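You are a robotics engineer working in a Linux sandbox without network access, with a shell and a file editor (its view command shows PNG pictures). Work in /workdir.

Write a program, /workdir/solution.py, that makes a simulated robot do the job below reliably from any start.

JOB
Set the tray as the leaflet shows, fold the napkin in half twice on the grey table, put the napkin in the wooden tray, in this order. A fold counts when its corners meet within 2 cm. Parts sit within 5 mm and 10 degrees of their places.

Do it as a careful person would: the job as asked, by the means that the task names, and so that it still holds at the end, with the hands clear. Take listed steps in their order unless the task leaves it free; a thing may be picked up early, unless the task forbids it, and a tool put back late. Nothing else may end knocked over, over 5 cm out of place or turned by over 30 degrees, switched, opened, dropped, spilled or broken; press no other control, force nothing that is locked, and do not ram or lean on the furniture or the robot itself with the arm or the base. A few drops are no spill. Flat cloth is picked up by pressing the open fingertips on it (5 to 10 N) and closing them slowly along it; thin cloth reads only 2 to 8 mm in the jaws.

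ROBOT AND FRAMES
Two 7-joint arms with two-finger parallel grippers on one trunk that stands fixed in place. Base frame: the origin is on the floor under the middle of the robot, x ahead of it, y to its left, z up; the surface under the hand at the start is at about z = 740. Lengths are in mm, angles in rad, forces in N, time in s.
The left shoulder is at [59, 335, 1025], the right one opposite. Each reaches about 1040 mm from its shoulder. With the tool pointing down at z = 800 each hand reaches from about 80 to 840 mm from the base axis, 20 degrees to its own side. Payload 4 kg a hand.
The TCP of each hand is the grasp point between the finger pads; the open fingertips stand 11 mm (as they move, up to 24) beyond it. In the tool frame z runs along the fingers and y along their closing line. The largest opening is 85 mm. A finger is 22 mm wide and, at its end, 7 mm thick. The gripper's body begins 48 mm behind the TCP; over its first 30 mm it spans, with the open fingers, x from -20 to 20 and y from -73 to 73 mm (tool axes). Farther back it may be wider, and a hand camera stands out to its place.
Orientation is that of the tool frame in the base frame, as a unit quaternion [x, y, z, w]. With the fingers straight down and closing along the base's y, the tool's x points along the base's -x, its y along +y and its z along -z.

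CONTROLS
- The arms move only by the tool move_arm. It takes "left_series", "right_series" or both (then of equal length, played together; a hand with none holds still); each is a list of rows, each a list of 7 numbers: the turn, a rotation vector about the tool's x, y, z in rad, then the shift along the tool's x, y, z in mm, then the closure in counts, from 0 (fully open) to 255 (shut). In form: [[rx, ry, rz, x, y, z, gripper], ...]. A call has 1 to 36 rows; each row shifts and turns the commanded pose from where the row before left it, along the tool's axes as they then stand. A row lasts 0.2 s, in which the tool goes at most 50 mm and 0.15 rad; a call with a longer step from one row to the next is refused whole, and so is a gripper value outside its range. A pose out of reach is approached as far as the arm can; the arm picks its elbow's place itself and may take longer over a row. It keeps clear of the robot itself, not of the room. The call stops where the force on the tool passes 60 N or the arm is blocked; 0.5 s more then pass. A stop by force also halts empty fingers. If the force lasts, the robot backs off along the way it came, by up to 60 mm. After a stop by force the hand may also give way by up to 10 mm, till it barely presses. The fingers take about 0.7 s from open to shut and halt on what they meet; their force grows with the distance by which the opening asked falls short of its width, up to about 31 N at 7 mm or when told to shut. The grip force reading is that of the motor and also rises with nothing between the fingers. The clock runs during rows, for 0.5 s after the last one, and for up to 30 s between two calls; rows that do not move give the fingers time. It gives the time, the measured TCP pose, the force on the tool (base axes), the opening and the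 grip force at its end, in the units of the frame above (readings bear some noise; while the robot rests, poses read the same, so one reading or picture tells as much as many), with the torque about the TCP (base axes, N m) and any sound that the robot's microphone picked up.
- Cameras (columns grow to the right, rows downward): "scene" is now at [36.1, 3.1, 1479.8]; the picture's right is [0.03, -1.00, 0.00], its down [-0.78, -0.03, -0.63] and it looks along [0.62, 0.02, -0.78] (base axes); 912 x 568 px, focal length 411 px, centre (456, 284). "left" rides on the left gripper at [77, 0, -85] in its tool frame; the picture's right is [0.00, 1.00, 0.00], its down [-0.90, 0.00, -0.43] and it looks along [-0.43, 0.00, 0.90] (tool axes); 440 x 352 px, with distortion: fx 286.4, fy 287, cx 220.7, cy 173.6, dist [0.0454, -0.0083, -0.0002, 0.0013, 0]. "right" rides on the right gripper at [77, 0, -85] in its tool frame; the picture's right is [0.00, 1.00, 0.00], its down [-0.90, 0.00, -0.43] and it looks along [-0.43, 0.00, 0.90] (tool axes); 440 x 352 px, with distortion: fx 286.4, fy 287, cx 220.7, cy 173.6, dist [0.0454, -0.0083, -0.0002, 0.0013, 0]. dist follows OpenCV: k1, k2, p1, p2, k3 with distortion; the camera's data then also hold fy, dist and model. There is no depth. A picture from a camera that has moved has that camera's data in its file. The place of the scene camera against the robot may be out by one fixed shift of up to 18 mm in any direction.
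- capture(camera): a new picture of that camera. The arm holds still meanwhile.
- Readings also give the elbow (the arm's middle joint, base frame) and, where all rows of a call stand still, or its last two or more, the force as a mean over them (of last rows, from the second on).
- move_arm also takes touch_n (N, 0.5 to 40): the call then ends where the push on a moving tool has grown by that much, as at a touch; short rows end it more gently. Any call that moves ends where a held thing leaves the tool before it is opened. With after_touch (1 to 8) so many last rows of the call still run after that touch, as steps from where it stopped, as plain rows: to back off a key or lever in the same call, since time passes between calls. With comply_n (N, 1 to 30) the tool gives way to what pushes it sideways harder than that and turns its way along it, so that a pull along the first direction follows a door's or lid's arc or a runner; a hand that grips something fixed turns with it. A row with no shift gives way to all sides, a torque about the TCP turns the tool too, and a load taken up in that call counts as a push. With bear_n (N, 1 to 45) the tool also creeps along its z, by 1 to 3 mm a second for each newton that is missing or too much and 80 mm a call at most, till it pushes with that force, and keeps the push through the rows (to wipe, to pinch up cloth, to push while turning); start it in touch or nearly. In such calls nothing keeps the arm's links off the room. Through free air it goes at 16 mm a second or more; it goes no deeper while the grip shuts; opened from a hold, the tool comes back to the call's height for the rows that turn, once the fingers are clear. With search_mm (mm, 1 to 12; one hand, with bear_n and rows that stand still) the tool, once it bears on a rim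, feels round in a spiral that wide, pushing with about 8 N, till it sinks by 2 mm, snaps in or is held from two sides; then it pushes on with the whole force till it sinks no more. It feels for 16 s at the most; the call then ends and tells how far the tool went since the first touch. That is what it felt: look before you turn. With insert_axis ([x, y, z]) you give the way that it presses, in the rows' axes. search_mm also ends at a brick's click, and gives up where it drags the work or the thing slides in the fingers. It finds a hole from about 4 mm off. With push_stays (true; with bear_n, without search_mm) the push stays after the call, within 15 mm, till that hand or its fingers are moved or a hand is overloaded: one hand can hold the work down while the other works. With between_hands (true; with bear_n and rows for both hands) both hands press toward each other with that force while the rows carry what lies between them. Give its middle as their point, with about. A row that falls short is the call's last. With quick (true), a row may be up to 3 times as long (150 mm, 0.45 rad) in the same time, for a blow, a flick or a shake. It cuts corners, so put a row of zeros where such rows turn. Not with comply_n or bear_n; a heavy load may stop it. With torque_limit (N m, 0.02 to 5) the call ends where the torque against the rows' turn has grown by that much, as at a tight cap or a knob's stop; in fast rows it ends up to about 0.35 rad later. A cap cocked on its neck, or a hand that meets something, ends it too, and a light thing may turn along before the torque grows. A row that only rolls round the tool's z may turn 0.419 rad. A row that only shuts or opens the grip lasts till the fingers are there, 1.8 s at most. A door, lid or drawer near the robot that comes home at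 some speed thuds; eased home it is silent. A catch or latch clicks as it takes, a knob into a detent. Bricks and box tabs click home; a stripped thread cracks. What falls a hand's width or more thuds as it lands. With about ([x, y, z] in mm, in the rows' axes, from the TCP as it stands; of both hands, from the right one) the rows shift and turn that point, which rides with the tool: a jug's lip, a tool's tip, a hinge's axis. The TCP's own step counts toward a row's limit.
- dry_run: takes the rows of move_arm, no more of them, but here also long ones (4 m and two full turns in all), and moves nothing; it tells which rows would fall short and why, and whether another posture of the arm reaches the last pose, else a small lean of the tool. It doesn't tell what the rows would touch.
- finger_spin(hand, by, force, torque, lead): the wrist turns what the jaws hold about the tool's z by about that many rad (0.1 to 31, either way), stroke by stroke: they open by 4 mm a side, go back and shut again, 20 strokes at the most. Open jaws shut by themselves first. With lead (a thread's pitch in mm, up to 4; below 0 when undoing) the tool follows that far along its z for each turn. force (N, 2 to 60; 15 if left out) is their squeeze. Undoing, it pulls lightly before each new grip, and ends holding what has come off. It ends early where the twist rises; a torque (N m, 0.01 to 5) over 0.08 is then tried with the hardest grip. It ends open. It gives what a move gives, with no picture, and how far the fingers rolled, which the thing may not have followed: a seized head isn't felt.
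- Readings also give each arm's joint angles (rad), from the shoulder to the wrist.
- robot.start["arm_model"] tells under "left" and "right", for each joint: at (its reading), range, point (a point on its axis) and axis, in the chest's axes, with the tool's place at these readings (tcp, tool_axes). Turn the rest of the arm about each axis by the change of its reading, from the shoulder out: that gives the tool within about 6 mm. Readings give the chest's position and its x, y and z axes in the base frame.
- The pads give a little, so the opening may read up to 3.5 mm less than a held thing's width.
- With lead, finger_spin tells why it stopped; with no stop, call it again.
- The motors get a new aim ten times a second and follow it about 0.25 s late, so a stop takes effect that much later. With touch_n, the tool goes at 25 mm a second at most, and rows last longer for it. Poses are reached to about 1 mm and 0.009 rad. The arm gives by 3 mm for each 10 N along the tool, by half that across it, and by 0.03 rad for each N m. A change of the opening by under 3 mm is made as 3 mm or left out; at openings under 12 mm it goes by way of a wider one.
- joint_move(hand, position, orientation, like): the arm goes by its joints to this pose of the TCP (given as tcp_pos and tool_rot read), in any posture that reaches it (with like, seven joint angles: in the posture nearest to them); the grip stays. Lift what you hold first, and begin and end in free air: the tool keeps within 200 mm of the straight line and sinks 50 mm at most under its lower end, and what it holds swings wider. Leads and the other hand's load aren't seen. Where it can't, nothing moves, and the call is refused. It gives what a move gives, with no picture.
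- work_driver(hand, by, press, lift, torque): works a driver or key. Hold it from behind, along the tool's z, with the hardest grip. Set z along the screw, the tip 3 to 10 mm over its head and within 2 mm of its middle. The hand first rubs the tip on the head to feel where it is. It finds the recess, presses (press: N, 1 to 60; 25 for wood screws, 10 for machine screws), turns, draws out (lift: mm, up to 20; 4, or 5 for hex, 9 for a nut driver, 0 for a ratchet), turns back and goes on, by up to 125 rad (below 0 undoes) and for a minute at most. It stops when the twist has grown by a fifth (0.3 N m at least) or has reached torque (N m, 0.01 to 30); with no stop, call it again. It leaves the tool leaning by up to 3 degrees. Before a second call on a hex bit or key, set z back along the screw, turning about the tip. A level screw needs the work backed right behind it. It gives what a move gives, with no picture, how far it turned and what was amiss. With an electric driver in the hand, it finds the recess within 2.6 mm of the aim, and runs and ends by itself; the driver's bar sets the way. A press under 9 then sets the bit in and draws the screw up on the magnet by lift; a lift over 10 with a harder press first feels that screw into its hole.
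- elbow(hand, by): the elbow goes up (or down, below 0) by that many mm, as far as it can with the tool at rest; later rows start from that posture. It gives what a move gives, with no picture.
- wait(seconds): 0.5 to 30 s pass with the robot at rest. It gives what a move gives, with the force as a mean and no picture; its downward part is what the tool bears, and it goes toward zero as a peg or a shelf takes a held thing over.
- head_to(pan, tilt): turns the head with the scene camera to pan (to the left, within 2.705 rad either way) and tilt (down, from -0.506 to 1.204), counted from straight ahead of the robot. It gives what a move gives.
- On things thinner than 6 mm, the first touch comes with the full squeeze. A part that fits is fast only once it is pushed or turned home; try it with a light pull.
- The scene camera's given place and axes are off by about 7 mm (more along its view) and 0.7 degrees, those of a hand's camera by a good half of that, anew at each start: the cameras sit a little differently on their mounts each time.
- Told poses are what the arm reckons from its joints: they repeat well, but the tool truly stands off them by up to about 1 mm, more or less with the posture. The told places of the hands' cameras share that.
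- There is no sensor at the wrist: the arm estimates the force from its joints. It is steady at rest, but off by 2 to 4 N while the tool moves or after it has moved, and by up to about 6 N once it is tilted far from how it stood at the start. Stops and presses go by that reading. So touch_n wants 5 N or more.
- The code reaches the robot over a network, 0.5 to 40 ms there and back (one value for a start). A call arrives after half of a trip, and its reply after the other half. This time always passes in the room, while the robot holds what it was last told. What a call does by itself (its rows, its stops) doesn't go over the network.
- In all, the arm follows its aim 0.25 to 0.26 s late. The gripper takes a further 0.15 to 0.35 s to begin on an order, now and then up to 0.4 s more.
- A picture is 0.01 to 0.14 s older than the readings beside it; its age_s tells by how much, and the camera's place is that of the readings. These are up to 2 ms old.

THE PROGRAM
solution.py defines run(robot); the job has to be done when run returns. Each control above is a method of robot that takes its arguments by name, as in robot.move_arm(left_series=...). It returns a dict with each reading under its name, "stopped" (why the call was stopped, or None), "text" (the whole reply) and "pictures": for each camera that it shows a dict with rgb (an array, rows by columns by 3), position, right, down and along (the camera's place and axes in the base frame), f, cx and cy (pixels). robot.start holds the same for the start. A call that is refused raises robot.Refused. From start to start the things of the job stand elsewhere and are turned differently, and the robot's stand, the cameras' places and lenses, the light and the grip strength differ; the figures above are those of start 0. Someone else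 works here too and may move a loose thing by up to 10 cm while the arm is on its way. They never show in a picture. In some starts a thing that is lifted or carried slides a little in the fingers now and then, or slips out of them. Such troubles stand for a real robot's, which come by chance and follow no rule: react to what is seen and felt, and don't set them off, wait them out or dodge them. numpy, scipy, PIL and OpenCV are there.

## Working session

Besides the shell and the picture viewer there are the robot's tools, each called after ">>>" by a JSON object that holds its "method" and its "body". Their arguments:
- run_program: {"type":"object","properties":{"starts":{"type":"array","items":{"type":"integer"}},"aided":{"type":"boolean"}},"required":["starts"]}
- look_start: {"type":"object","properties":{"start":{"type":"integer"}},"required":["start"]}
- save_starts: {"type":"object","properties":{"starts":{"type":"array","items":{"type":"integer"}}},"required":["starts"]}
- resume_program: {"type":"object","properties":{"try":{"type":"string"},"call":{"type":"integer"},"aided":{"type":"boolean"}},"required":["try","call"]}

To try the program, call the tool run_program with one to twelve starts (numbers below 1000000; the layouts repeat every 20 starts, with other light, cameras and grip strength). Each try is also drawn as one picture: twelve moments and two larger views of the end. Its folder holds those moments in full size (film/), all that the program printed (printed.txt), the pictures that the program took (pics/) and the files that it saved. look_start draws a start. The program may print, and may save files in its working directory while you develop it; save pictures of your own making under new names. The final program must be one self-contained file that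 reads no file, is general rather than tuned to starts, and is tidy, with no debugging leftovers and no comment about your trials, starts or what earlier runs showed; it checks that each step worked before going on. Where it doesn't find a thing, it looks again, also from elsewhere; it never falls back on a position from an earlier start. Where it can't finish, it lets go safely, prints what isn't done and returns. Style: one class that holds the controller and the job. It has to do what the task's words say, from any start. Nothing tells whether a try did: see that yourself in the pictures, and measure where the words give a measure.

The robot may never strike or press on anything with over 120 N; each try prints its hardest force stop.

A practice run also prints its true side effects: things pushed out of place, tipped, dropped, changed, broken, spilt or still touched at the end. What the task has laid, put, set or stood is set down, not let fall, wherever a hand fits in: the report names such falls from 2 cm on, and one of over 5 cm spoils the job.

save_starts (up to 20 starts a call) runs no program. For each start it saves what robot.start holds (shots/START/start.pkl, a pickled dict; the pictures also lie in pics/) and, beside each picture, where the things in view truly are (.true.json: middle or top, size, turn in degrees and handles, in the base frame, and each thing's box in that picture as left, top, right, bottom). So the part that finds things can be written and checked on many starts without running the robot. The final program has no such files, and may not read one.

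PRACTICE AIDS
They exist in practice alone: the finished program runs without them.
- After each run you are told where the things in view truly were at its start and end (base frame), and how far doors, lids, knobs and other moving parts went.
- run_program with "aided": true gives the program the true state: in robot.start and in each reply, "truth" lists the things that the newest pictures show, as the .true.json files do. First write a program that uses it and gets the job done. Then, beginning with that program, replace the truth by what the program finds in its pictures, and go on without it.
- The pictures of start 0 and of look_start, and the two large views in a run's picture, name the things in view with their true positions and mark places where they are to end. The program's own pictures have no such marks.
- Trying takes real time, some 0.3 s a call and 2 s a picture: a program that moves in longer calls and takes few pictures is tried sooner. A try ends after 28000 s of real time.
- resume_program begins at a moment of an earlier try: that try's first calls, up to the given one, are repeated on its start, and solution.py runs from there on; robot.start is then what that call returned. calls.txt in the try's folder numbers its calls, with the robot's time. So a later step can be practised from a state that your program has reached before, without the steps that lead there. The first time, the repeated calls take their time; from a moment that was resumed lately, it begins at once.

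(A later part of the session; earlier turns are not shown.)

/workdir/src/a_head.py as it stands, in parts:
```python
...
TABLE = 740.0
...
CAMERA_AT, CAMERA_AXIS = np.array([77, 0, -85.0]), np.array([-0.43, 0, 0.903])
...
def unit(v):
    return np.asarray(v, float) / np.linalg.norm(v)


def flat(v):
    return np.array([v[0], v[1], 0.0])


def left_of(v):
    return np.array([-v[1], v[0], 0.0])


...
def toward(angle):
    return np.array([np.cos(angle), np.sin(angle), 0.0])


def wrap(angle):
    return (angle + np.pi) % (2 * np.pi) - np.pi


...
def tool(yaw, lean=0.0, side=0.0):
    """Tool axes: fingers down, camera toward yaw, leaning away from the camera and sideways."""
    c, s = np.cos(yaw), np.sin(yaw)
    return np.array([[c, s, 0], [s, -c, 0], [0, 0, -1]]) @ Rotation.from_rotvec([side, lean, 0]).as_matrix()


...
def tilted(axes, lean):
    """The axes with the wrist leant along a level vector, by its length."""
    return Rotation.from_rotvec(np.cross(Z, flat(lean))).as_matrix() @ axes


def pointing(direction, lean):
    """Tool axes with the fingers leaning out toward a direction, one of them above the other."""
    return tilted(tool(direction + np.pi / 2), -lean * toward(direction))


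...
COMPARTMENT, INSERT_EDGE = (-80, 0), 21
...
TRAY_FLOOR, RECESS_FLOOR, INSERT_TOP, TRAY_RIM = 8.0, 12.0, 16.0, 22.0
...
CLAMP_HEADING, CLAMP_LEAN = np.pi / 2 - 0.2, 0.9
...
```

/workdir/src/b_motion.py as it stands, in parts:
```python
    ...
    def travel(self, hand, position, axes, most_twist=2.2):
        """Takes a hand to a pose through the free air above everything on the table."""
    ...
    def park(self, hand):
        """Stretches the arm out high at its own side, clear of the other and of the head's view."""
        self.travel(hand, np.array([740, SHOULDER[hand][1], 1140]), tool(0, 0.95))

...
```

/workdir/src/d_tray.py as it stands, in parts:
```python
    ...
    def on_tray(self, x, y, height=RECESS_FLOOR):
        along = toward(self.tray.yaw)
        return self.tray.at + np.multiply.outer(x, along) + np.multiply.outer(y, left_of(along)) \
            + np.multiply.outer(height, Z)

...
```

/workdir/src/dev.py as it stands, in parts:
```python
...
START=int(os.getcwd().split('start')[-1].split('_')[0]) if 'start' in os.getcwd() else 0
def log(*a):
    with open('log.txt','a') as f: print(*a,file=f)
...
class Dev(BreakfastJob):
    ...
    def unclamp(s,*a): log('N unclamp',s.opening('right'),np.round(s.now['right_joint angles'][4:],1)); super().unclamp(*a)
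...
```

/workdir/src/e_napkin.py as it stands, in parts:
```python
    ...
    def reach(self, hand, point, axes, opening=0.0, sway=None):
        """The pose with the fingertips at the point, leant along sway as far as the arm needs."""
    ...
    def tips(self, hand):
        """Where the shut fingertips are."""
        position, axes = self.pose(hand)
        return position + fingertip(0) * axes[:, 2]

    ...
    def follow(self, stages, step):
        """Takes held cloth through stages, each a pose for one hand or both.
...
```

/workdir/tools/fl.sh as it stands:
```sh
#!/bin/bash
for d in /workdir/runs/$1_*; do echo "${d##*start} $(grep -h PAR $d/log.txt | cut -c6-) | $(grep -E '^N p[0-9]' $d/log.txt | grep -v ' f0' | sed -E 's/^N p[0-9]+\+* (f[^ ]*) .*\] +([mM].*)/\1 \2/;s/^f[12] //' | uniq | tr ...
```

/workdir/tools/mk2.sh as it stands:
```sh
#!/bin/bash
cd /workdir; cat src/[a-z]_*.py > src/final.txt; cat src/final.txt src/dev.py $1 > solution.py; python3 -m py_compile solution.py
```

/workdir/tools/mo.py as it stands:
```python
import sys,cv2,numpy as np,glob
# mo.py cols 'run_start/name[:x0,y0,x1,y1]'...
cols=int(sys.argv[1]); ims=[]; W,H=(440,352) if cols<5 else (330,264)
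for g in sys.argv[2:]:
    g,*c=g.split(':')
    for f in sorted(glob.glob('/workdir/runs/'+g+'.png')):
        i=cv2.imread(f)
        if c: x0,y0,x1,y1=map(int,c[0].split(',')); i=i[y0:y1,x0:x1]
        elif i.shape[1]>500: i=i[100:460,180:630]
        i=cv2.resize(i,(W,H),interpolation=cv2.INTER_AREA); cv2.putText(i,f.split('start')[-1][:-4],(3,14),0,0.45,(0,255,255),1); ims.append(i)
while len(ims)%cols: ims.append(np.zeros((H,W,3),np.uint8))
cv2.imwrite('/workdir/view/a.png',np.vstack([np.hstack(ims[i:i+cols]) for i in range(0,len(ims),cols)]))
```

>>> {"method": "run_program", "body": {"starts": [227,223,224,228], "aided": true}}

```text
start 227: the program ran to its end; ended at 318 s after 130 calls; force stops 0; side effects: none; picture: runs/051_start227/film.png
truly, at the start (base frame, mm): breakfast tray middle [738.0, -137.0, 751.0], turned -88.0 degrees; egg cup middle [564.0, -81.0, 758.0], turned 61.0 degrees; boiled egg middle [480.0, 39.0, 772.0], turned 93.0 degrees; egg cup middle [471.0, -121.0, 758.0], turned 69.0 degrees; boiled egg middle [484.0, -35.0, 772.0], turned 93.0 degrees; egg spoon middle [493.0, -193.0, 748.0], turned -94.0 degrees; egg spoon middle [516.0, -247.0, 748.0], turned -89.0 degrees; salt pot middle [565.0, -369.0, 768.0], turned -133.0 degrees; pepper pot middle [497.0, -316.0, 768.0], turned 82.0 degrees; mustard pot middle [500.0, -376.0, 757.0], turned -2.0 degrees; mustard lid middle [459.0, 127.0, 754.0], turned -15.0 degrees; napkin middle [715.0, 256.0, 740.0], its own corners [[585.0, 436.0, 741.0], [538.0, 137.0, 741.0], [838.0, 84.0, 741.0], [884.0, 383.0, 741.0]], 100% lying open; grey table top [747.0, 34.0, 740.0], turned 90.0 degrees; wooden tray top [736.0, -57.0, 748.0], turned -88.0 degrees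; pulp holder middle [482.0, 2.0, 749.0], turned 93.0 degrees
truly, at the end (base frame, mm): breakfast tray middle [738.0, -137.0, 751.0], turned -88.0 degrees; egg cup middle [564.0, -81.0, 758.0], turned 61.0 degrees; boiled egg middle [741.0, -200.0, 780.0], turned 46.0 degrees; egg cup middle [471.0, -121.0, 758.0], turned 69.0 degrees; boiled egg middle [484.0, -35.0, 772.0], turned 93.0 degrees; egg spoon middle [493.0, -193.0, 748.0], turned -94.0 degrees; egg spoon middle [516.0, -247.0, 748.0], turned -89.0 degrees; salt pot middle [565.0, -369.0, 768.0], turned -133.0 degrees; pepper pot middle [497.0, -316.0, 768.0], turned 82.0 degrees; mustard pot middle [500.0, -376.0, 757.0], turned -2.0 degrees; mustard lid middle [743.0, -272.0, 772.0], turned -72.0 degrees; napkin middle [734.0, -51.0, 752.0], its own corners [[659.0, 18.0, 751.0], [661.0, 16.0, 750.0], [666.0, 26.0, 750.0], [670.0, 24.0, 749.0]], 27% lying open; grey table top [747.0, 34.0, 740.0], turned 90.0 degrees; wooden tray top [736.0, -57.0, 748.0], turned -88.0 degrees; breakfast leaflet middle [974.0, -164.0, 873.0], turned -91.0 degrees

start 223: the program ran to its end; ended at 288 s after 111 calls; force stops 0; side effects: none; picture: runs/051_start223/film.png
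truly, at the start (base frame, mm): breakfast tray middle [603.0, -129.0, 751.0], turned -91.0 degrees; egg cup middle [537.0, -404.0, 758.0], turned 169.0 degrees; boiled egg middle [355.0, 156.0, 768.0], turned 179.0 degrees; egg cup middle [406.0, -152.0, 758.0], turned 102.0 degrees; boiled egg middle [369.0, -68.0, 772.0], turned 92.0 degrees; egg spoon middle [354.0, -217.0, 748.0], turned 82.0 degrees; egg spoon middle [395.0, -265.0, 748.0], turned -88.0 degrees; salt pot middle [369.0, -375.0, 768.0], turned -112.0 degrees; pepper pot middle [370.0, -316.0, 768.0], turned -131.0 degrees; mustard pot middle [435.0, -346.0, 757.0], turned -53.0 degrees; mustard lid middle [302.0, 86.0, 754.0], turned -159.0 degrees; napkin middle [601.0, 273.0, 740.0], its own corners [[424.0, 407.0, 741.0], [466.0, 108.0, 741.0], [768.0, 144.0, 741.0], [726.0, 443.0, 741.0]], 100% lying open; grey table top [647.0, 34.0, 740.0], turned 90.0 degrees; wooden tray top [604.0, -49.0, 748.0], turned -91.0 degrees; pulp holder middle [368.0, -31.0, 749.0], turned 92.0 degrees; breakfast leaflet middle [853.0, -161.0, 873.0], turned -87.0 degrees
truly, at the end (base frame, mm): breakfast tray middle [603.0, -129.0, 751.0], turned -91.0 degrees; egg cup middle [537.0, -404.0, 758.0], turned 169.0 degrees; boiled egg middle [603.0, -194.0, 780.0], turned 120.0 degrees; egg cup middle [406.0, -152.0, 758.0], turned 102.0 degrees; boiled egg middle [369.0, -68.0, 772.0], turned 92.0 degrees; egg spoon middle [354.0, -217.0, 748.0], turned 82.0 degrees; egg spoon middle [395.0, -265.0, 748.0], turned -88.0 degrees; salt pot middle [369.0, -375.0, 768.0], turned -112.0 degrees; pepper pot middle [370.0, -316.0, 768.0], turned -131.0 degrees; mustard pot middle [435.0, -346.0, 757.0], turned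 -53.0 degrees; mustard lid middle [602.0, -266.0, 772.0], turned 142.0 degrees; napkin middle [697.0, -136.0, 767.0], its own corners [[669.0, -131.0, 807.0], [665.0, -130.0, 801.0], [708.0, -64.0, 776.0], [687.0, -66.0, 767.0]], 19% lying open; grey table top [647.0, 34.0, 740.0], turned 90.0 degrees; wooden tray top [604.0, -49.0, 748.0], turned -91.0 degrees; breakfast leaflet middle [853.0, -161.0, 873.0], turned -87.0 degrees
Not done: putting the napkin in the tray (the left arm was stopped on its way: stopped in row 7 (left hand): the arm was blocked (upper arm on something outside); the commanded pose is now the measured one).

start 224: the program ran to its end; ended at 326 s after 132 calls; force stops 0; side effects: none; picture: runs/051_start224/film.png
truly, at the start (base frame, mm): breakfast tray middle [572.0, -165.0, 751.0], turned -84.0 degrees; egg cup middle [310.0, -127.0, 758.0], turned 23.0 degrees; boiled egg middle [369.0, 46.0, 772.0], turned 89.0 degrees; egg cup middle [399.0, -145.0, 758.0], turned 91.0 degrees; boiled egg middle [289.0, 62.0, 768.0], turned -154.0 degrees; egg spoon middle [369.0, -223.0, 748.0], turned -90.0 degrees; egg spoon middle [355.0, -280.0, 748.0], turned -89.0 degrees; salt pot middle [351.0, -337.0, 768.0], turned 45.0 degrees; pepper pot middle [273.0, -414.0, 768.0], turned 68.0 degrees; mustard pot middle [371.0, -397.0, 757.0], turned 17.0 degrees; mustard lid middle [305.0, 192.0, 754.0], turned 4.0 degrees; napkin middle [570.0, 256.0, 740.0], its own corners [[405.0, 405.0, 741.0], [421.0, 103.0, 741.0], [725.0, 113.0, 741.0], [709.0, 415.0, 741.0]], 100% lying open; grey table top [597.0, 34.0, 740.0], turned 90.0 degrees; wooden tray top [564.0, -86.0, 748.0], turned -84.0 degrees; breakfast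 leaflet middle [828.0, -180.0, 873.0], turned -91.0 degrees; pulp holder middle [368.0, 9.0, 749.0], turned 89.0 degrees
truly, at the end (base frame, mm): breakfast tray middle [572.0, -165.0, 751.0], turned -84.0 degrees; egg cup middle [310.0, -127.0, 758.0], turned 23.0 degrees; boiled egg middle [580.0, -227.0, 780.0], turned 44.0 degrees; egg cup middle [399.0, -145.0, 758.0], turned 91.0 degrees; boiled egg middle [507.0, -235.0, 780.0], turned 146.0 degrees; egg spoon middle [369.0, -223.0, 748.0], turned -90.0 degrees; egg spoon middle [355.0, -280.0, 748.0], turned -89.0 degrees; salt pot middle [351.0, -337.0, 768.0], turned 45.0 degrees; pepper pot middle [273.0, -414.0, 768.0], turned 68.0 degrees; mustard pot middle [371.0, -397.0, 757.0], turned 17.0 degrees; mustard lid middle [584.0, -300.0, 772.0], turned -74.0 degrees; napkin middle [553.0, -83.0, 752.0], its own corners [[483.0, -8.0, 751.0], [485.0, -10.0, 750.0], [485.0, -9.0, 749.0], [490.0, -11.0, 749.0]], 27% lying open; grey table top [597.0, 34.0, 740.0], turned 90.0 degrees; wooden tray top [564.0, -86.0, 748.0], turned -84.0 degrees; breakfast leaflet middle [828.0, -180.0, 873.0], turned -91.0 degrees

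start 228: the program ran to its end; ended at 327 s after 139 calls; force stops 0; side effects: none; picture: runs/051_start228/film.png
truly, at the start (base frame, mm): breakfast tray middle [635.0, -83.0, 751.0], turned -87.0 degrees; egg cup middle [359.0, -103.0, 758.0], turned 90.0 degrees; boiled egg middle [372.0, 47.0, 772.0], turned 110.0 degrees; egg cup middle [437.0, -108.0, 758.0], turned 85.0 degrees; boiled egg middle [397.0, -23.0, 772.0], turned 110.0 degrees; egg spoon middle [410.0, -165.0, 748.0], turned -93.0 degrees; egg spoon middle [346.0, -247.0, 748.0], turned 22.0 degrees; salt pot middle [433.0, -264.0, 768.0], turned 97.0 degrees; pepper pot middle [520.0, -342.0, 768.0], turned -120.0 degrees; mustard pot middle [360.0, -338.0, 757.0], turned -166.0 degrees; mustard lid middle [342.0, 256.0, 754.0], turned -36.0 degrees; napkin middle [562.0, 340.0, 740.0], its own corners [[389.0, 479.0, 741.0], [422.0, 179.0, 741.0], [725.0, 207.0, 741.0], [691.0, 507.0, 741.0]], 100% lying open; grey table top [647.0, 84.0, 740.0], turned 90.0 degrees; wooden tray top [630.0, -3.0, 748.0], turned -87.0 degrees; pulp holder middle [385.0, 12.0, 749.0], turned 110.0 degrees; breakfast leaflet middle [876.0, -116.0, 873.0], turned -90.0 degrees
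truly, at the end (base frame, mm): breakfast tray middle [635.0, -83.0, 751.0], turned -87.0 degrees; egg cup middle [359.0, -103.0, 758.0], turned 90.0 degrees; boiled egg middle [641.0, -146.0, 780.0], turned 59.0 degrees; egg cup middle [437.0, -108.0, 758.0], turned 85.0 degrees; boiled egg middle [397.0, -23.0, 772.0], turned 110.0 degrees; egg spoon middle [410.0, -165.0, 748.0], turned -93.0 degrees; egg spoon middle [346.0, -247.0, 748.0], turned 22.0 degrees; salt pot middle [433.0, -264.0, 768.0], turned 97.0 degrees; pepper pot middle [520.0, -342.0, 768.0], turned -120.0 degrees; mustard pot middle [360.0, -338.0, 757.0], turned -166.0 degrees; mustard lid middle [644.0, -217.0, 772.0], turned -102.0 degrees; napkin middle [625.0, 3.0, 751.0], its own corners [[553.0, 74.0, 750.0], [555.0, 74.0, 750.0], [553.0, 73.0, 749.0], [557.0, 74.0, 749.0]], 27% lying open; grey table top [647.0, 84.0, 740.0], turned 90.0 degrees; wooden tray top [630.0, -3.0, 748.0], turned -87.0 degrees; breakfast leaflet middle [876.0, -116.0, 873.0], turned -90.0 degrees
```

```bash
cd /workdir; tools/fl.sh 051; A=""; for s in 227 224 228; do for p in $(grep "^O p" runs/051_start$s/log.txt | cut -c4- | sed -n '1p;3,8p'); do A="$A $(printf "051_start$s/p%03d:60,0,380,256" $p)"; done; done; python3 tools/mo.py 7 $A
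```

```text
223  | m5,7|m6,7|m5,5|M18 AB-10,4|M10 AB6,-1| (upper arm on something outside); the commanded pose is now the measure
  refused joint_move it found no way there; nothing moved
  [105] stopped: row 7 (left hand): the arm was blocked (upper arm on someth [ 698. -122.  968.] w 3.1 F [1.6, -1.2, -1.4]
  [105] SHORT ['left (row 7: joint 4 at its end (1 is at the shoulder); short by 5.0 mm and 0.01']
224  | m6,6|m6,7|M10 AB-4,-2|M7 AB-3,-1|M10 AB-4,-3|M7 AB-4,1| 
227  | m7,7|m5,7|M11 AB-3,4|M12 AB6,-7|M12 AB-8,-8| 
228  | m5,8|m5,6|M7 AB-4,-3|M7 AB-4,1|M8 AB-4,-1|M4 AB-1,0| 
```

View /workdir/view/a.png

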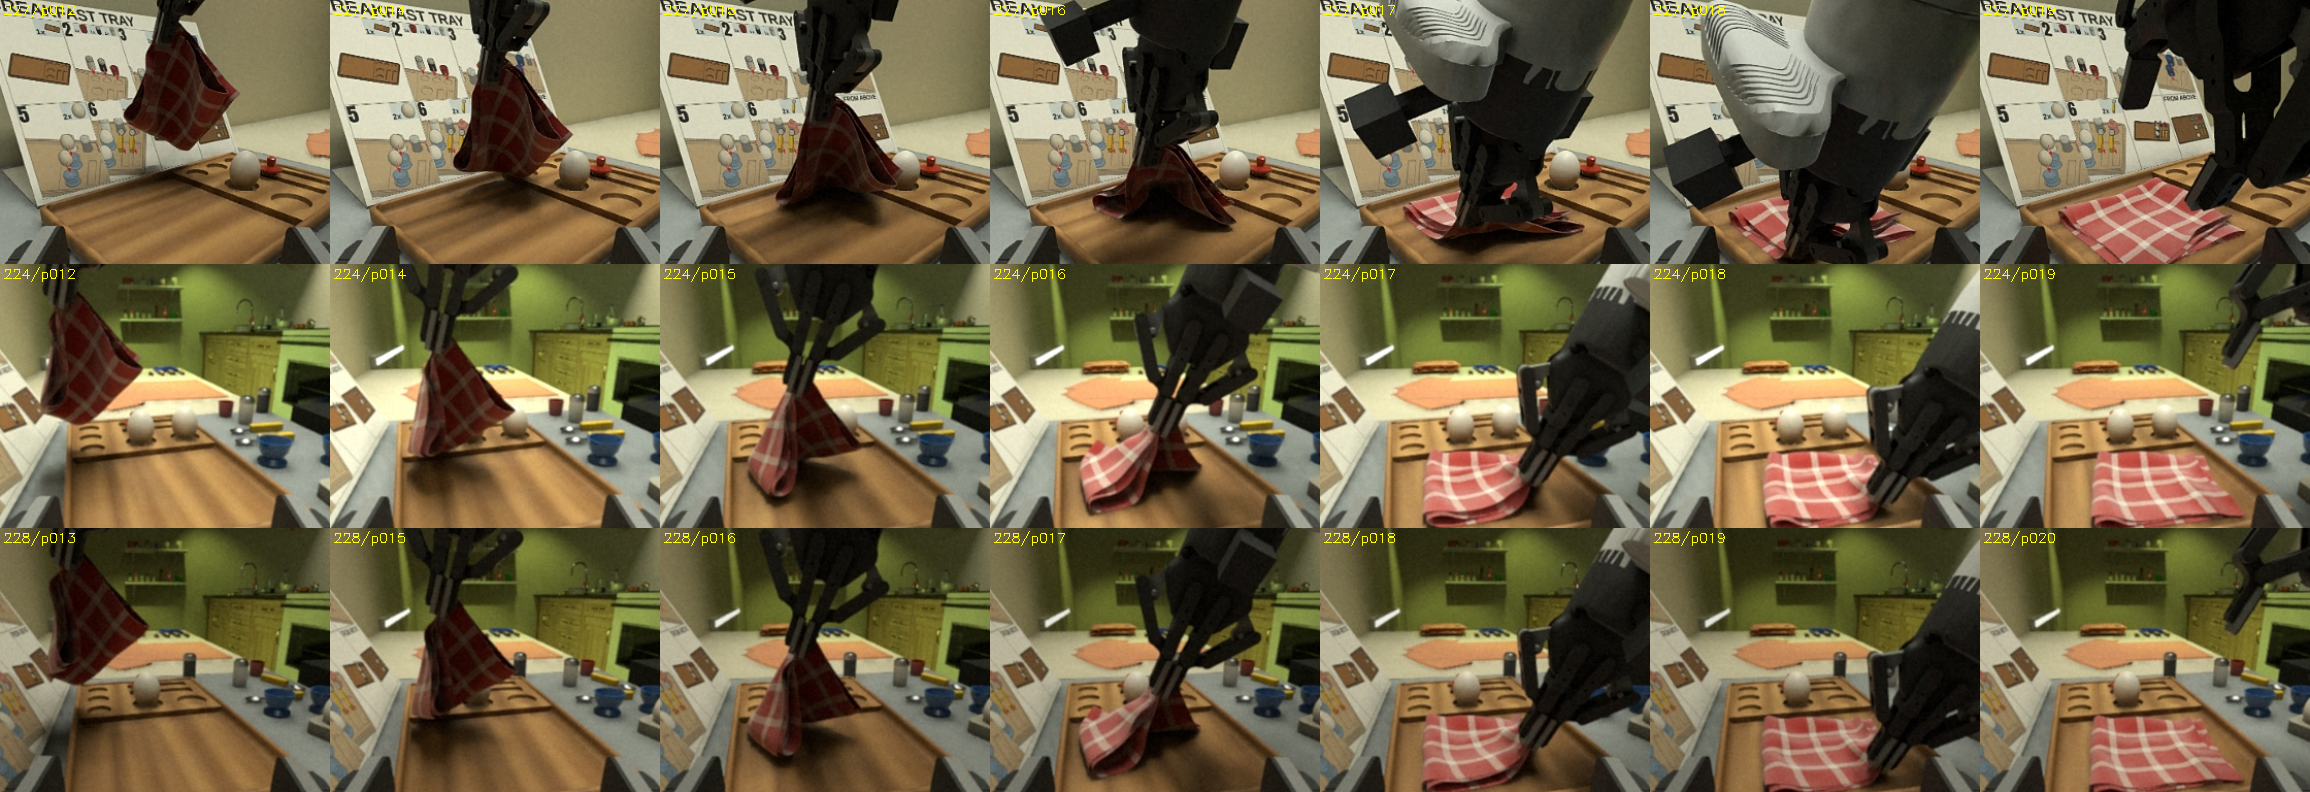

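```bash
cd /workdir; cat > exp/o2.py <<'E'
def lay(self):
    def stage(point, direction, bend, angle):
        return {"right": self.reach("right", point, tilted(pointing(direction, np.pi/2), angle*toward(direction+bend)))}
    def snap():
        if OBS is not None: self.robot.capture(camera='left'); log('O p%d'%(self.robot.k-1))
    hang, start = 185, flat(self.tips("right")) + TABLE * Z
    aloft = start + 70 * unit(X + Y) + (hang + 110) * Z
    self.follow([stage(start + x * unit(X + Y) + height * Z, CLAMP_HEADING, 0, np.pi/2-CLAMP_LEAN)
                 for x, height in ((15, 35), (60, 130))] + [stage(aloft, 1.15, 0, 0.47)], 18)
    self.travel("right", *stage(aloft, 0.2, B, TH[0])["right"])
    yaw = wrap(2 * self.tray.yaw + np.pi) / 2
    end = self.on_tray(*COMPARTMENT, TRAY_FLOOR) - 38 * toward(yaw) + 66 * left_of(toward(yaw))
    arc = ((hang + 12, hang + 100, B, TH[0]), (hang + 12, hang + 10, B, TH[0]), (hang, hang, B, TH[1]),
           (hang - 45, hang - 35, B, TH[1]), (100,110,B,TH[1]),(55,67,B,TH[2]),(20, 32, B/2, 1.15), (0, 12, 0, 1.07))
    stages = [stage(end + x * toward(yaw - np.pi / 4) + height * Z, yaw - 0.2, b, a) for x, height, b, a in arc]
    self.follow(stages[:2], 22)
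    if OBS is not None:
        c=self.on_tray(*COMPARTMENT,70); eye=c+OBS; d=unit(c-eye)
        best=min(((np.linalg.norm(R@CAMERA_AXIS-d)+0.1*abs(l),y,l) for y in np.arange(-3.1,3.1,0.05) for l in np.arange(0.5,1.9,0.05) for R in [tool(y,l)])); R=tool(*best[1:])
        self.travel('left',eye-R@CAMERA_AT,R); snap()
    J=[]
    for s in stages[2:]: self.follow([s],13); snap(); J.append(self.now['right_joint angles'][5])
    log('J',np.round(J,1))
    self.unclamp(*[height * Z - x * toward(yaw - 0.2) for x, height in ((25, 6), (50, 35), (50, 90))]); snap(); self.park('left')
Dev.lay_in_tray=lay
OBS=np.array([60,300,110.]) if START in(224,228,231) else None
B,TH=[(-0.6,(1.57,1.5,1.35)),(-0.6,(1.9,1.7,1.45)),(-0.9,(1.7,1.5,1.35))][{224:0,228:1,231:2,220:0,221:1,222:2,223:0,225:1,226:2,227:1,229:0,230:2}[START]]
log('PAR  ',B,TH)
E
tools/mk2.sh "exp/n4.py exp/o2.py"
```

```text
(no output)
```

>>> {"method": "run_program", "body": {"starts": [220,221,222,223,224,227,228,230,231], "aided": true}}

```text
start 220: the program ran to its end; ended at 307 s after 119 calls; force stops 0; side effects: none; picture: runs/052_start220/film.png
truly, at the start (base frame, mm): breakfast tray middle [717.0, -252.0, 751.0], turned 100.0 degrees; egg cup middle [463.0, -140.0, 758.0], turned 90.0 degrees; boiled egg middle [499.0, 12.0, 772.0], turned 90.0 degrees; egg cup middle [531.0, -153.0, 758.0], turned 90.0 degrees; boiled egg middle [499.0, -62.0, 772.0], turned 90.0 degrees; egg spoon middle [493.0, -227.0, 748.0], turned -84.0 degrees; egg spoon middle [472.0, -289.0, 748.0], turned 102.0 degrees; salt pot middle [469.0, -373.0, 768.0], turned -24.0 degrees; pepper pot middle [415.0, -359.0, 768.0], turned 13.0 degrees; mustard pot middle [536.0, -370.0, 757.0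], turned -4.0 degrees; mustard lid middle [480.0, 159.0, 754.0], turned 70.0 degrees; napkin middle [710.0, 268.0, 740.0], its own corners [[528.0, 395.0, 741.0], [582.0, 97.0, 741.0], [882.0, 146.0, 741.0], [827.0, 444.0, 741.0]], 100% lying open; grey table top [747.0, 34.0, 740.0], turned 90.0 degrees; wooden tray top [731.0, -330.0, 748.0], turned 100.0 degrees; pulp holder middle [499.0, -25.0, 749.0], turned 90.0 degrees
truly, at the end (base frame, mm): breakfast tray middle [717.0, -252.0, 751.0], turned 100.0 degrees; egg cup middle [463.0, -140.0, 758.0], turned 90.0 degrees; boiled egg middle [705.0, -191.0, 780.0], turned 50.0 degrees; egg cup middle [531.0, -153.0, 758.0], turned 90.0 degrees; boiled egg middle [499.0, -62.0, 772.0], turned 90.0 degrees; egg spoon middle [493.0, -227.0, 748.0], turned -84.0 degrees; egg spoon middle [472.0, -289.0, 748.0], turned 102.0 degrees; salt pot middle [469.0, -373.0, 768.0], turned -24.0 degrees; pepper pot middle [415.0, -359.0, 768.0], turned 13.0 degrees; mustard pot middle [536.0, -370.0, 757.0], turned -4.0 degrees; mustard lid middle [693.0, -118.0, 772.0], turned 20.0 degrees; napkin middle [728.0, -318.0, 751.0], its own corners [[646.0, -259.0, 751.0], [641.0, -264.0, 750.0], [644.0, -264.0, 749.0], [648.0, -261.0, 749.0]], 27% lying open; grey table top [747.0, 34.0, 740.0], turned 90.0 degrees; wooden tray top [731.0, -330.0, 748.0], turned 100.0 degrees; breakfast leaflet middle [976.0, -166.0, 873.0], turned -90.0 degrees

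start 221: the program ran to its end; ended at 282 s after 113 calls; force stops 0; side effects: none; picture: runs/052_start221/film.png
truly, at the start (base frame, mm): breakfast tray middle [617.0, -150.0, 751.0], turned -84.0 degrees; egg cup middle [313.0, -157.0, 758.0], turned -180.0 degrees; boiled egg middle [379.0, 13.0, 772.0], turned 82.0 degrees; egg cup middle [415.0, -150.0, 758.0], turned -52.0 degrees; boiled egg middle [375.0, 215.0, 768.0], turned -179.0 degrees; egg spoon middle [311.0, -405.0, 748.0], turned 0.0 degrees; egg spoon middle [369.0, -254.0, 748.0], turned 90.0 degrees; salt pot middle [442.0, -372.0, 768.0], turned -102.0 degrees; pepper pot middle [362.0, -354.0, 768.0], turned 79.0 degrees; mustard pot middle [426.0, -319.0, 757.0], turned 95.0 degrees; mustard lid middle [357.0, 143.0, 754.0], turned -23.0 degrees; napkin middle [594.0, 258.0, 740.0], its own corners [[428.0, 405.0, 741.0], [447.0, 103.0, 741.0], [750.0, 117.0, 741.0], [731.0, 418.0, 741.0]], 100% lying open; grey table top [647.0, 34.0, 740.0], turned 90.0 degrees; wooden tray top [608.0, -70.0, 748.0], turned -84.0 degrees; pulp holder middle [374.0, -24.0, 749.0], turned 82.0 degrees
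truly, at the end (base frame, mm): breakfast tray middle [617.0, -150.0, 751.0], turned -84.0 degrees; egg cup middle [313.0, -157.0, 758.0], turned -180.0 degrees; boiled egg middle [624.0, -213.0, 780.0], turned 35.0 degrees; egg cup middle [415.0, -150.0, 758.0], turned -52.0 degrees; boiled egg middle [555.0, -217.0, 780.0], turned 121.0 degrees; egg spoon middle [311.0, -405.0, 748.0], turned 0.0 degrees; egg spoon middle [369.0, -254.0, 748.0], turned 90.0 degrees; salt pot middle [442.0, -372.0, 768.0], turned -102.0 degrees; pepper pot middle [362.0, -354.0, 768.0], turned 79.0 degrees; mustard pot middle [426.0, -319.0, 757.0], turned 95.0 degrees; mustard lid middle [630.0, -284.0, 772.0], turned -81.0 degrees; napkin middle [610.0, -54.0, 752.0], its own corners [[527.0, 2.0, 751.0], [528.0, 0.0, 750.0], [532.0, 11.0, 750.0], [536.0, 12.0, 749.0]], 28% lying open; grey table top [647.0, 34.0, 740.0], turned 90.0 degrees; wooden tray top [608.0, -70.0, 748.0], turned -84.0 degrees; breakfast leaflet middle [876.0, -166.0, 873.0], turned -90.0 degrees

start 222: the program ran to its end; ended at 348 s after 131 calls; force stops 0; side effects: none; picture: runs/052_start222/film.png
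truly, at the start (base frame, mm): breakfast tray middle [723.0, -246.0, 751.0], turned 87.0 degrees; egg cup middle [459.0, -159.0, 758.0], turned 90.0 degrees; boiled egg middle [490.0, -4.0, 772.0], turned 68.0 degrees; egg cup middle [531.0, -153.0, 758.0], turned 90.0 degrees; boiled egg middle [662.0, 8.0, 768.0], turned 123.0 degrees; egg spoon middle [497.0, -217.0, 748.0], turned -89.0 degrees; egg spoon middle [479.0, -279.0, 748.0], turned -95.0 degrees; salt pot middle [550.0, -377.0, 768.0], turned 169.0 degrees; pepper pot middle [434.0, -357.0, 768.0], turned 46.0 degrees; mustard pot middle [491.0, -345.0, 757.0], turned 95.0 degrees; mustard lid middle [473.0, 147.0, 754.0], turned 60.0 degrees; napkin middle [712.0, 258.0, 740.0], its own corners [[587.0, 441.0, 741.0], [533.0, 143.0, 741.0], [830.0, 83.0, 741.0], [885.0, 381.0, 741.0]], 100% lying open; grey table top [747.0, 34.0, 740.0], turned 90.0 degrees; wooden tray top [719.0, -326.0, 748.0], turned 87.0 degrees; pulp holder middle [476.0, -38.0, 749.0], turned 68.0 degrees
truly, at the end (base frame, mm): breakfast tray middle [723.0, -246.0, 751.0], turned 87.0 degrees; egg cup middle [459.0, -159.0, 758.0], turned 90.0 degrees; boiled egg middle [725.0, -185.0, 780.0], turned 31.0 degrees; egg cup middle [531.0, -153.0, 758.0], turned 90.0 degrees; boiled egg middle [800.0, -189.0, 780.0], turned 93.0 degrees; egg spoon middle [497.0, -217.0, 748.0], turned -89.0 degrees; egg spoon middle [479.0, -279.0, 748.0], turned -95.0 degrees; salt pot middle [550.0, -377.0, 768.0], turned 169.0 degrees; pepper pot middle [434.0, -357.0, 768.0], turned 46.0 degrees; mustard pot middle [491.0, -345.0, 757.0], turned 95.0 degrees; mustard lid middle [731.0, -112.0, 772.0], turned 9.0 degrees; napkin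 middle [717.0, -315.0, 751.0], its own corners [[636.0, -249.0, 749.0], [637.0, -250.0, 749.0], [648.0, -245.0, 749.0], [654.0, -245.0, 749.0]], 27% lying open; grey table top [747.0, 34.0, 740.0], turned 90.0 degrees; wooden tray top [719.0, -326.0, 748.0], turned 87.0 degrees; breakfast leaflet middle [983.0, -125.0, 873.0], turned -89.0 degrees

start 223: the program ran to its end; ended at 292 s after 119 calls; force stops 0; side effects: none; picture: runs/052_start223/film.png
truly, at the start (base frame, mm): breakfast tray middle [603.0, -129.0, 751.0], turned -91.0 degrees; egg cup middle [537.0, -404.0, 758.0], turned 169.0 degrees; boiled egg middle [355.0, 156.0, 768.0], turned 179.0 degrees; egg cup middle [406.0, -152.0, 758.0], turned 102.0 degrees; boiled egg middle [369.0, -68.0, 772.0], turned 92.0 degrees; egg spoon middle [354.0, -217.0, 748.0], turned 82.0 degrees; egg spoon middle [395.0, -265.0, 748.0], turned -88.0 degrees; salt pot middle [369.0, -375.0, 768.0], turned -112.0 degrees; pepper pot middle [370.0, -316.0, 768.0], turned -131.0 degrees; mustard pot middle [435.0, -346.0, 757.0], turned -53.0 degrees; mustard lid middle [302.0, 86.0, 754.0], turned -159.0 degrees; napkin middle [601.0, 273.0, 740.0], its own corners [[424.0, 407.0, 741.0], [466.0, 108.0, 741.0], [768.0, 144.0, 741.0], [726.0, 443.0, 741.0]], 100% lying open; grey table top [647.0, 34.0, 740.0], turned 90.0 degrees; wooden tray top [604.0, -49.0, 748.0], turned -91.0 degrees; pulp holder middle [368.0, -31.0, 749.0], turned 92.0 degrees; breakfast leaflet middle [853.0, -161.0, 873.0], turned -87.0 degrees
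truly, at the end (base frame, mm): breakfast tray middle [603.0, -129.0, 751.0], turned -91.0 degrees; egg cup middle [537.0, -404.0, 758.0], turned 169.0 degrees; boiled egg middle [604.0, -190.0, 780.0], turned 121.0 degrees; egg cup middle [406.0, -152.0, 758.0], turned 102.0 degrees; boiled egg middle [369.0, -68.0, 772.0], turned 92.0 degrees; egg spoon middle [354.0, -217.0, 748.0], turned 82.0 degrees; egg spoon middle [395.0, -265.0, 748.0], turned -88.0 degrees; salt pot middle [369.0, -375.0, 768.0], turned -112.0 degrees; pepper pot middle [370.0, -316.0, 768.0], turned -131.0 degrees; mustard pot middle [435.0, -346.0, 757.0], turned -53.0 degrees; mustard lid middle [604.0, -265.0, 772.0], turned 138.0 degrees; napkin middle [602.0, -38.0, 752.0], its own corners [[532.0, 29.0, 751.0], [531.0, 24.0, 751.0], [530.0, 39.0, 750.0], [535.0, 41.0, 749.0]], 28% lying open; grey table top [647.0, 34.0, 740.0], turned 90.0 degrees; wooden tray top [604.0, -49.0, 748.0], turned -91.0 degrees; breakfast leaflet middle [853.0, -161.0, 873.0], turned -87.0 degrees

start 224: the program ran to its end; ended at 310 s after 125 calls; force stops 0; side effects: none; picture: runs/052_start224/film.png
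truly, at the start (base frame, mm): breakfast tray middle [572.0, -165.0, 751.0], turned -84.0 degrees; egg cup middle [310.0, -127.0, 758.0], turned 23.0 degrees; boiled egg middle [369.0, 46.0, 772.0], turned 89.0 degrees; egg cup middle [399.0, -145.0, 758.0], turned 91.0 degrees; boiled egg middle [289.0, 62.0, 768.0], turned -154.0 degrees; egg spoon middle [369.0, -223.0, 748.0], turned -90.0 degrees; egg spoon middle [355.0, -280.0, 748.0], turned -89.0 degrees; salt pot middle [351.0, -337.0, 768.0], turned 45.0 degrees; pepper pot middle [273.0, -414.0, 768.0], turned 68.0 degrees; mustard pot middle [371.0, -397.0, 757.0], turned 17.0 degrees; mustard lid middle [305.0, 192.0, 754.0], turned 4.0 degrees; napkin middle [570.0, 256.0, 740.0], its own corners [[405.0, 405.0, 741.0], [421.0, 103.0, 741.0], [725.0, 113.0, 741.0], [709.0, 415.0, 741.0]], 100% lying open; grey table top [597.0, 34.0, 740.0], turned 90.0 degrees; wooden tray top [564.0, -86.0, 748.0], turned -84.0 degrees; breakfast leaflet middle [828.0, -180.0, 873.0], turned -91.0 degrees; pulp holder middle [368.0, 9.0, 749.0], turned 89.0 degrees
truly, at the end (base frame, mm): breakfast tray middle [572.0, -165.0, 751.0], turned -84.0 degrees; egg cup middle [310.0, -127.0, 758.0], turned 23.0 degrees; boiled egg middle [582.0, -226.0, 780.0], turned 39.0 degrees; egg cup middle [399.0, -145.0, 758.0], turned 91.0 degrees; boiled egg middle [510.0, -234.0, 780.0], turned 146.0 degrees; egg spoon middle [369.0, -223.0, 748.0], turned -90.0 degrees; egg spoon middle [355.0, -280.0, 748.0], turned -89.0 degrees; salt pot middle [351.0, -337.0, 768.0], turned 45.0 degrees; pepper pot middle [273.0, -414.0, 768.0], turned 68.0 degrees; mustard pot middle [371.0, -397.0, 757.0], turned 17.0 degrees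; mustard lid middle [587.0, -300.0, 772.0], turned -67.0 degrees; napkin middle [562.0, -67.0, 752.0], its own corners [[484.0, -10.0, 751.0], [480.0, -12.0, 750.0], [480.0, -6.0, 750.0], [487.0, -2.0, 749.0]], 27% lying open; grey table top [597.0, 34.0, 740.0], turned 90.0 degrees; wooden tray top [564.0, -86.0, 748.0], turned -84.0 degrees; breakfast leaflet middle [828.0, -180.0, 873.0], turned -91.0 degrees

start 227: the program ran to its end; ended at 298 s after 120 calls; force stops 0; side effects: none; picture: runs/052_start227/film.png
truly, at the start (base frame, mm): breakfast tray middle [738.0, -137.0, 751.0], turned -88.0 degrees; egg cup middle [564.0, -81.0, 758.0], turned 61.0 degrees; boiled egg middle [480.0, 39.0, 772.0], turned 93.0 degrees; egg cup middle [471.0, -121.0, 758.0], turned 69.0 degrees; boiled egg middle [484.0, -35.0, 772.0], turned 93.0 degrees; egg spoon middle [493.0, -193.0, 748.0], turned -94.0 degrees; egg spoon middle [516.0, -247.0, 748.0], turned -89.0 degrees; salt pot middle [565.0, -369.0, 768.0], turned -133.0 degrees; pepper pot middle [497.0, -316.0, 768.0], turned 82.0 degrees; mustard pot middle [500.0, -376.0, 757.0], turned -2.0 degrees; mustard lid middle [459.0, 127.0, 754.0], turned -15.0 degrees; napkin middle [715.0, 256.0, 740.0], its own corners [[585.0, 436.0, 741.0], [538.0, 137.0, 741.0], [838.0, 84.0, 741.0], [884.0, 383.0, 741.0]], 100% lying open; grey table top [747.0, 34.0, 740.0], turned 90.0 degrees; wooden tray top [736.0, -57.0, 748.0], turned -88.0 degrees; pulp holder middle [482.0, 2.0, 749.0], turned 93.0 degrees
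truly, at the end (base frame, mm): breakfast tray middle [738.0, -137.0, 751.0], turned -88.0 degrees; egg cup middle [564.0, -81.0, 758.0], turned 61.0 degrees; boiled egg middle [744.0, -197.0, 780.0], turned 51.0 degrees; egg cup middle [471.0, -121.0, 758.0], turned 69.0 degrees; boiled egg middle [484.0, -35.0, 772.0], turned 93.0 degrees; egg spoon middle [493.0, -193.0, 748.0], turned -94.0 degrees; egg spoon middle [516.0, -247.0, 748.0], turned -89.0 degrees; salt pot middle [565.0, -369.0, 768.0], turned -133.0 degrees; pepper pot middle [497.0, -316.0, 768.0], turned 82.0 degrees; mustard pot middle [500.0, -376.0, 757.0], turned -2.0 degrees; mustard lid middle [747.0, -269.0, 772.0], turned -64.0 degrees; napkin middle [739.0, -40.0, 754.0], its own corners [[653.0, 17.0, 749.0], [654.0, 16.0, 749.0], [667.0, 19.0, 749.0], [670.0, 21.0, 749.0]], 25% lying open; grey table top [747.0, 34.0, 740.0], turned 90.0 degrees; wooden tray top [736.0, -57.0, 748.0], turned -88.0 degrees; breakfast leaflet middle [974.0, -164.0, 873.0], turned -91.0 degrees

start 228: the program ran to its end; ended at 326 s after 141 calls; force stops 0; side effects: none; picture: runs/052_start228/film.png
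truly, at the start (base frame, mm): breakfast tray middle [635.0, -83.0, 751.0], turned -87.0 degrees; egg cup middle [359.0, -103.0, 758.0], turned 90.0 degrees; boiled egg middle [372.0, 47.0, 772.0], turned 110.0 degrees; egg cup middle [437.0, -108.0, 758.0], turned 85.0 degrees; boiled egg middle [397.0, -23.0, 772.0], turned 110.0 degrees; egg spoon middle [410.0, -165.0, 748.0], turned -93.0 degrees; egg spoon middle [346.0, -247.0, 748.0], turned 22.0 degrees; salt pot middle [433.0, -264.0, 768.0], turned 97.0 degrees; pepper pot middle [520.0, -342.0, 768.0], turned -120.0 degrees; mustard pot middle [360.0, -338.0, 757.0], turned -166.0 degrees; mustard lid middle [342.0, 256.0, 754.0], turned -36.0 degrees; napkin middle [562.0, 340.0, 740.0], its own corners [[389.0, 479.0, 741.0], [422.0, 179.0, 741.0], [725.0, 207.0, 741.0], [691.0, 507.0, 741.0]], 100% lying open; grey table top [647.0, 84.0, 740.0], turned 90.0 degrees; wooden tray top [630.0, -3.0, 748.0], turned -87.0 degrees; pulp holder middle [385.0, 12.0, 749.0], turned 110.0 degrees; breakfast leaflet middle [876.0, -116.0, 873.0], turned -90.0 degrees
truly, at the end (base frame, mm): breakfast tray middle [635.0, -84.0, 751.0], turned -87.0 degrees; egg cup middle [359.0, -103.0, 758.0], turned 90.0 degrees; boiled egg middle [642.0, -146.0, 780.0], turned 59.0 degrees; egg cup middle [437.0, -108.0, 758.0], turned 85.0 degrees; boiled egg middle [397.0, -23.0, 772.0], turned 110.0 degrees; egg spoon middle [410.0, -165.0, 748.0], turned -93.0 degrees; egg spoon middle [346.0, -247.0, 748.0], turned 22.0 degrees; salt pot middle [433.0, -264.0, 768.0], turned 97.0 degrees; pepper pot middle [520.0, -342.0, 768.0], turned -120.0 degrees; mustard pot middle [360.0, -338.0, 757.0], turned -166.0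 degrees; mustard lid middle [647.0, -217.0, 772.0], turned -103.0 degrees; napkin middle [630.0, 11.0, 752.0], its own corners [[551.0, 70.0, 751.0], [549.0, 70.0, 750.0], [554.0, 76.0, 750.0], [558.0, 76.0, 749.0]], 27% lying open; grey table top [647.0, 84.0, 740.0], turned 90.0 degrees; wooden tray top [630.0, -4.0, 748.0], turned -87.0 degrees; breakfast leaflet middle [876.0, -116.0, 873.0], turned -90.0 degrees

start 230: the program ran to its end; ended at 301 s after 120 calls; force stops 0; side effects: none; picture: runs/052_start230/film.png
truly, at the start (base frame, mm): breakfast tray middle [565.0, -252.0, 751.0], turned -87.0 degrees; egg cup middle [305.0, -129.0, 758.0], turned 85.0 degrees; boiled egg middle [323.0, 38.0, 772.0], turned 117.0 degrees; egg cup middle [389.0, -147.0, 758.0], turned 82.0 degrees; boiled egg middle [357.0, -28.0, 772.0], turned 117.0 degrees; egg spoon middle [323.0, -211.0, 748.0], turned -97.0 degrees; egg spoon middle [324.0, -263.0, 748.0], turned -89.0 degrees; salt pot middle [266.0, -346.0, 768.0], turned 148.0 degrees; pepper pot middle [339.0, -336.0, 768.0], turned -153.0 degrees; mustard pot middle [394.0, -398.0, 757.0], turned 138.0 degrees; mustard lid middle [491.0, 25.0, 754.0], turned -176.0 degrees; napkin middle [532.0, 280.0, 740.0], its own corners [[361.0, 422.0, 741.0], [390.0, 121.0, 741.0], [693.0, 144.0, 741.0], [664.0, 445.0, 741.0]], 100% lying open; grey table top [597.0, 34.0, 740.0], turned 90.0 degrees; wooden tray top [561.0, -172.0, 748.0], turned -87.0 degrees; pulp holder middle [340.0, 5.0, 749.0], turned 117.0 degrees; breakfast leaflet middle [830.0, -83.0, 873.0], turned -91.0 degrees
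truly, at the end (base frame, mm): breakfast tray middle [565.0, -252.0, 751.0], turned -87.0 degrees; egg cup middle [305.0, -129.0, 758.0], turned 85.0 degrees; boiled egg middle [572.0, -314.0, 780.0], turned 63.0 degrees; egg cup middle [389.0, -147.0, 758.0], turned 82.0 degrees; boiled egg middle [357.0, -28.0, 772.0], turned 117.0 degrees; egg spoon middle [323.0, -211.0, 748.0], turned -97.0 degrees; egg spoon middle [324.0, -263.0, 748.0], turned -89.0 degrees; salt pot middle [266.0, -346.0, 768.0], turned 148.0 degrees; pepper pot middle [339.0, -336.0, 768.0], turned -153.0 degrees; mustard pot middle [394.0, -398.0, 757.0], turned 138.0 degrees; mustard lid middle [574.0, -386.0, 772.0], turned 144.0 degrees; napkin middle [568.0, -155.0, 752.0], its own corners [[480.0, -100.0, 749.0], [479.0, -102.0, 749.0], [494.0, -93.0, 750.0], [501.0, -90.0, 749.0]], 28% lying open; grey table top [597.0, 34.0, 740.0], turned 90.0 degrees; wooden tray top [561.0, -172.0, 748.0], turned -87.0 degrees; breakfast leaflet middle [830.0, -83.0, 873.0], turned -91.0 degrees
Not done: putting the napkin in the tray (the napkin does not lie neatly in the tray).

start 231: the program ran to its end; ended at 290 s after 120 calls; force stops 0; side effects: none; picture: runs/052_start231/film.png
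truly, at the start (base frame, mm): breakfast tray middle [612.0, -140.0, 751.0], turned -97.0 degrees; egg cup middle [347.0, -126.0, 758.0], turned 89.0 degrees; boiled egg middle [404.0, 36.0, 772.0], turned 81.0 degrees; egg cup middle [426.0, -120.0, 758.0], turned 74.0 degrees; boiled egg middle [392.0, -37.0, 772.0], turned 81.0 degrees; egg spoon middle [368.0, -216.0, 748.0], turned -96.0 degrees; egg spoon middle [399.0, -262.0, 748.0], turned -92.0 degrees; salt pot middle [415.0, -379.0, 768.0], turned -39.0 degrees; pepper pot middle [329.0, -402.0, 768.0], turned 175.0 degrees; mustard pot middle [341.0, -324.0, 757.0], turned -32.0 degrees; mustard lid middle [350.0, 147.0, 754.0], turned -135.0 degrees; napkin middle [577.0, 242.0, 740.0], its own corners [[417.0, 396.0, 741.0], [424.0, 93.0, 741.0], [727.0, 94.0, 741.0], [721.0, 397.0, 741.0]], 100% lying open; grey table top [647.0, 34.0, 740.0], turned 90.0 degrees; wooden tray top [621.0, -60.0, 748.0], turned -97.0 degrees; pulp holder middle [398.0, 0.0, 749.0], turned 81.0 degrees; breakfast leaflet middle [870.0, -178.0, 873.0], turned -90.0 degrees
truly, at the end (base frame, mm): breakfast tray middle [612.0, -141.0, 751.0], turned -97.0 degrees; egg cup middle [347.0, -126.0, 758.0], turned 89.0 degrees; boiled egg middle [607.0, -204.0, 780.0], turned 34.0 degrees; egg cup middle [426.0, -120.0, 758.0], turned 74.0 degrees; boiled egg middle [392.0, -37.0, 772.0], turned 81.0 degrees; egg spoon middle [368.0, -216.0, 748.0], turned -96.0 degrees; egg spoon middle [399.0, -262.0, 748.0], turned -92.0 degrees; salt pot middle [415.0, -379.0, 768.0], turned -39.0 degrees; pepper pot middle [329.0, -402.0, 768.0], turned 175.0 degrees; mustard pot middle [341.0, -324.0, 757.0], turned -32.0 degrees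; mustard lid middle [594.0, -275.0, 772.0], turned 165.0 degrees; napkin middle [630.0, -43.0, 751.0], its own corners [[554.0, 21.0, 751.0], [554.0, 18.0, 750.0], [563.0, 31.0, 750.0], [565.0, 34.0, 750.0]], 27% lying open; grey table top [647.0, 34.0, 740.0], turned 90.0 degrees; wooden tray top [621.0, -61.0, 748.0], turned -97.0 degrees; breakfast leaflet middle [870.0, -178.0, 873.0], turned -90.0 degrees
Not done: putting the napkin in the tray (the napkin does not lie neatly in the tray).
```

```bash
cd /workdir; tools/fl.sh 052; grep -h "^J" runs/052*/log.txt | tr '\n' ' '; A=""; for s in 224 228 231; do for p in $(grep "^O p" runs/052_start$s/log.txt | cut -c4- | sed -n '1p;3,6p'); do A="$A $(printf "052_start$s/p%03d:60,0,380,256" $p)"; done; A="$A $(ls runs/052_start$s/p*.png | tail -1 | sed 's#runs/##;s/.png/:105,15,335,199/')"; done; for s in 220 223 221 227 222 230; do A="$A $(ls runs/052_start$s/p*.png | tail -1 | sed 's#runs/##;s/.png/:105,15,335,199/')"; done;  python3 tools/mo.py 6 $A
```

```text
220  -0.6 (1.57, 1.5, 1.35) | m4,6|m5,5|m5,6|M10 AB-5,-6|M9 AB-6,0|M7 AB-2,1| 
  refused joint_move it found no way there; nothing moved
221  -0.6 (1.9, 1.7, 1.45) | m7,7|m6,7|m7,7|M14 AB-6,2|M12 AB4,-7|M14 AB-6,-10| 
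222  -0.9 (1.7, 1.5, 1.35) | m6,7|m6,6|M13 AB-6,-4|M7 AB-2,2|M8 AB-2,-2|M18 AB-14,-4| 
223  -0.6 (1.57, 1.5, 1.35) | m4,5|m5,5|M21 AB-12,8|M12 AB8,0|M17 AB-1,-14| 
  refused joint_move it found no way there; nothing moved
224  -0.6 (1.57, 1.5, 1.35) | m6,7|m6,6|M9 AB-2,2|M7 AB0,0|M12 AB-2,-7| 
227  -0.6 (1.9, 1.7, 1.45) | m6,7|m5,7|m6,7|M9 AB-2,-6|M15 AB-4,-10|M17 AB-15,-4| 
228  -0.6 (1.9, 1.7, 1.45) | m7,8|m7,7|M7 AB3,0|M8 AB0,-4|M9 AB0,-6|M10 AB-6,-6| 
230  -0.9 (1.7, 1.5, 1.35) | m6,6|m6,7|M8 AB-2,-2|M18 AB4,-16|M25 AB-18,-10| (the napkin does not lie neatly in the tray).
231  -0.9 (1.7, 1.5, 1.35) | m6,6|m6,7|M15 AB-7,4|M15 AB8,-8|M19 AB-10,-13| (the napkin does not lie neatly in the tray).
J [1.2 1.  0.8 0.3 0.2 0.1] J [ 0.9  0.8  0.6 -0.   0.1  0.4] J [ 0.2  0.  -0.2 -0.5 -0.1  0.1] J [ 0.5  0.3  0.2 -0.1  0.2  0.5] J [ 0.6  0.4  0.2 -0.3  0.   0.3] J [1.1 1.  0.8 0.3 0.4 0.6] J [0.8 0.7 0.5 0.1 0.3 0.5] J [0.2 0.5 0.7 1.2 0.7 0.7] J [0.4 0.6 0.8 1.  0.7 1. ] 
```

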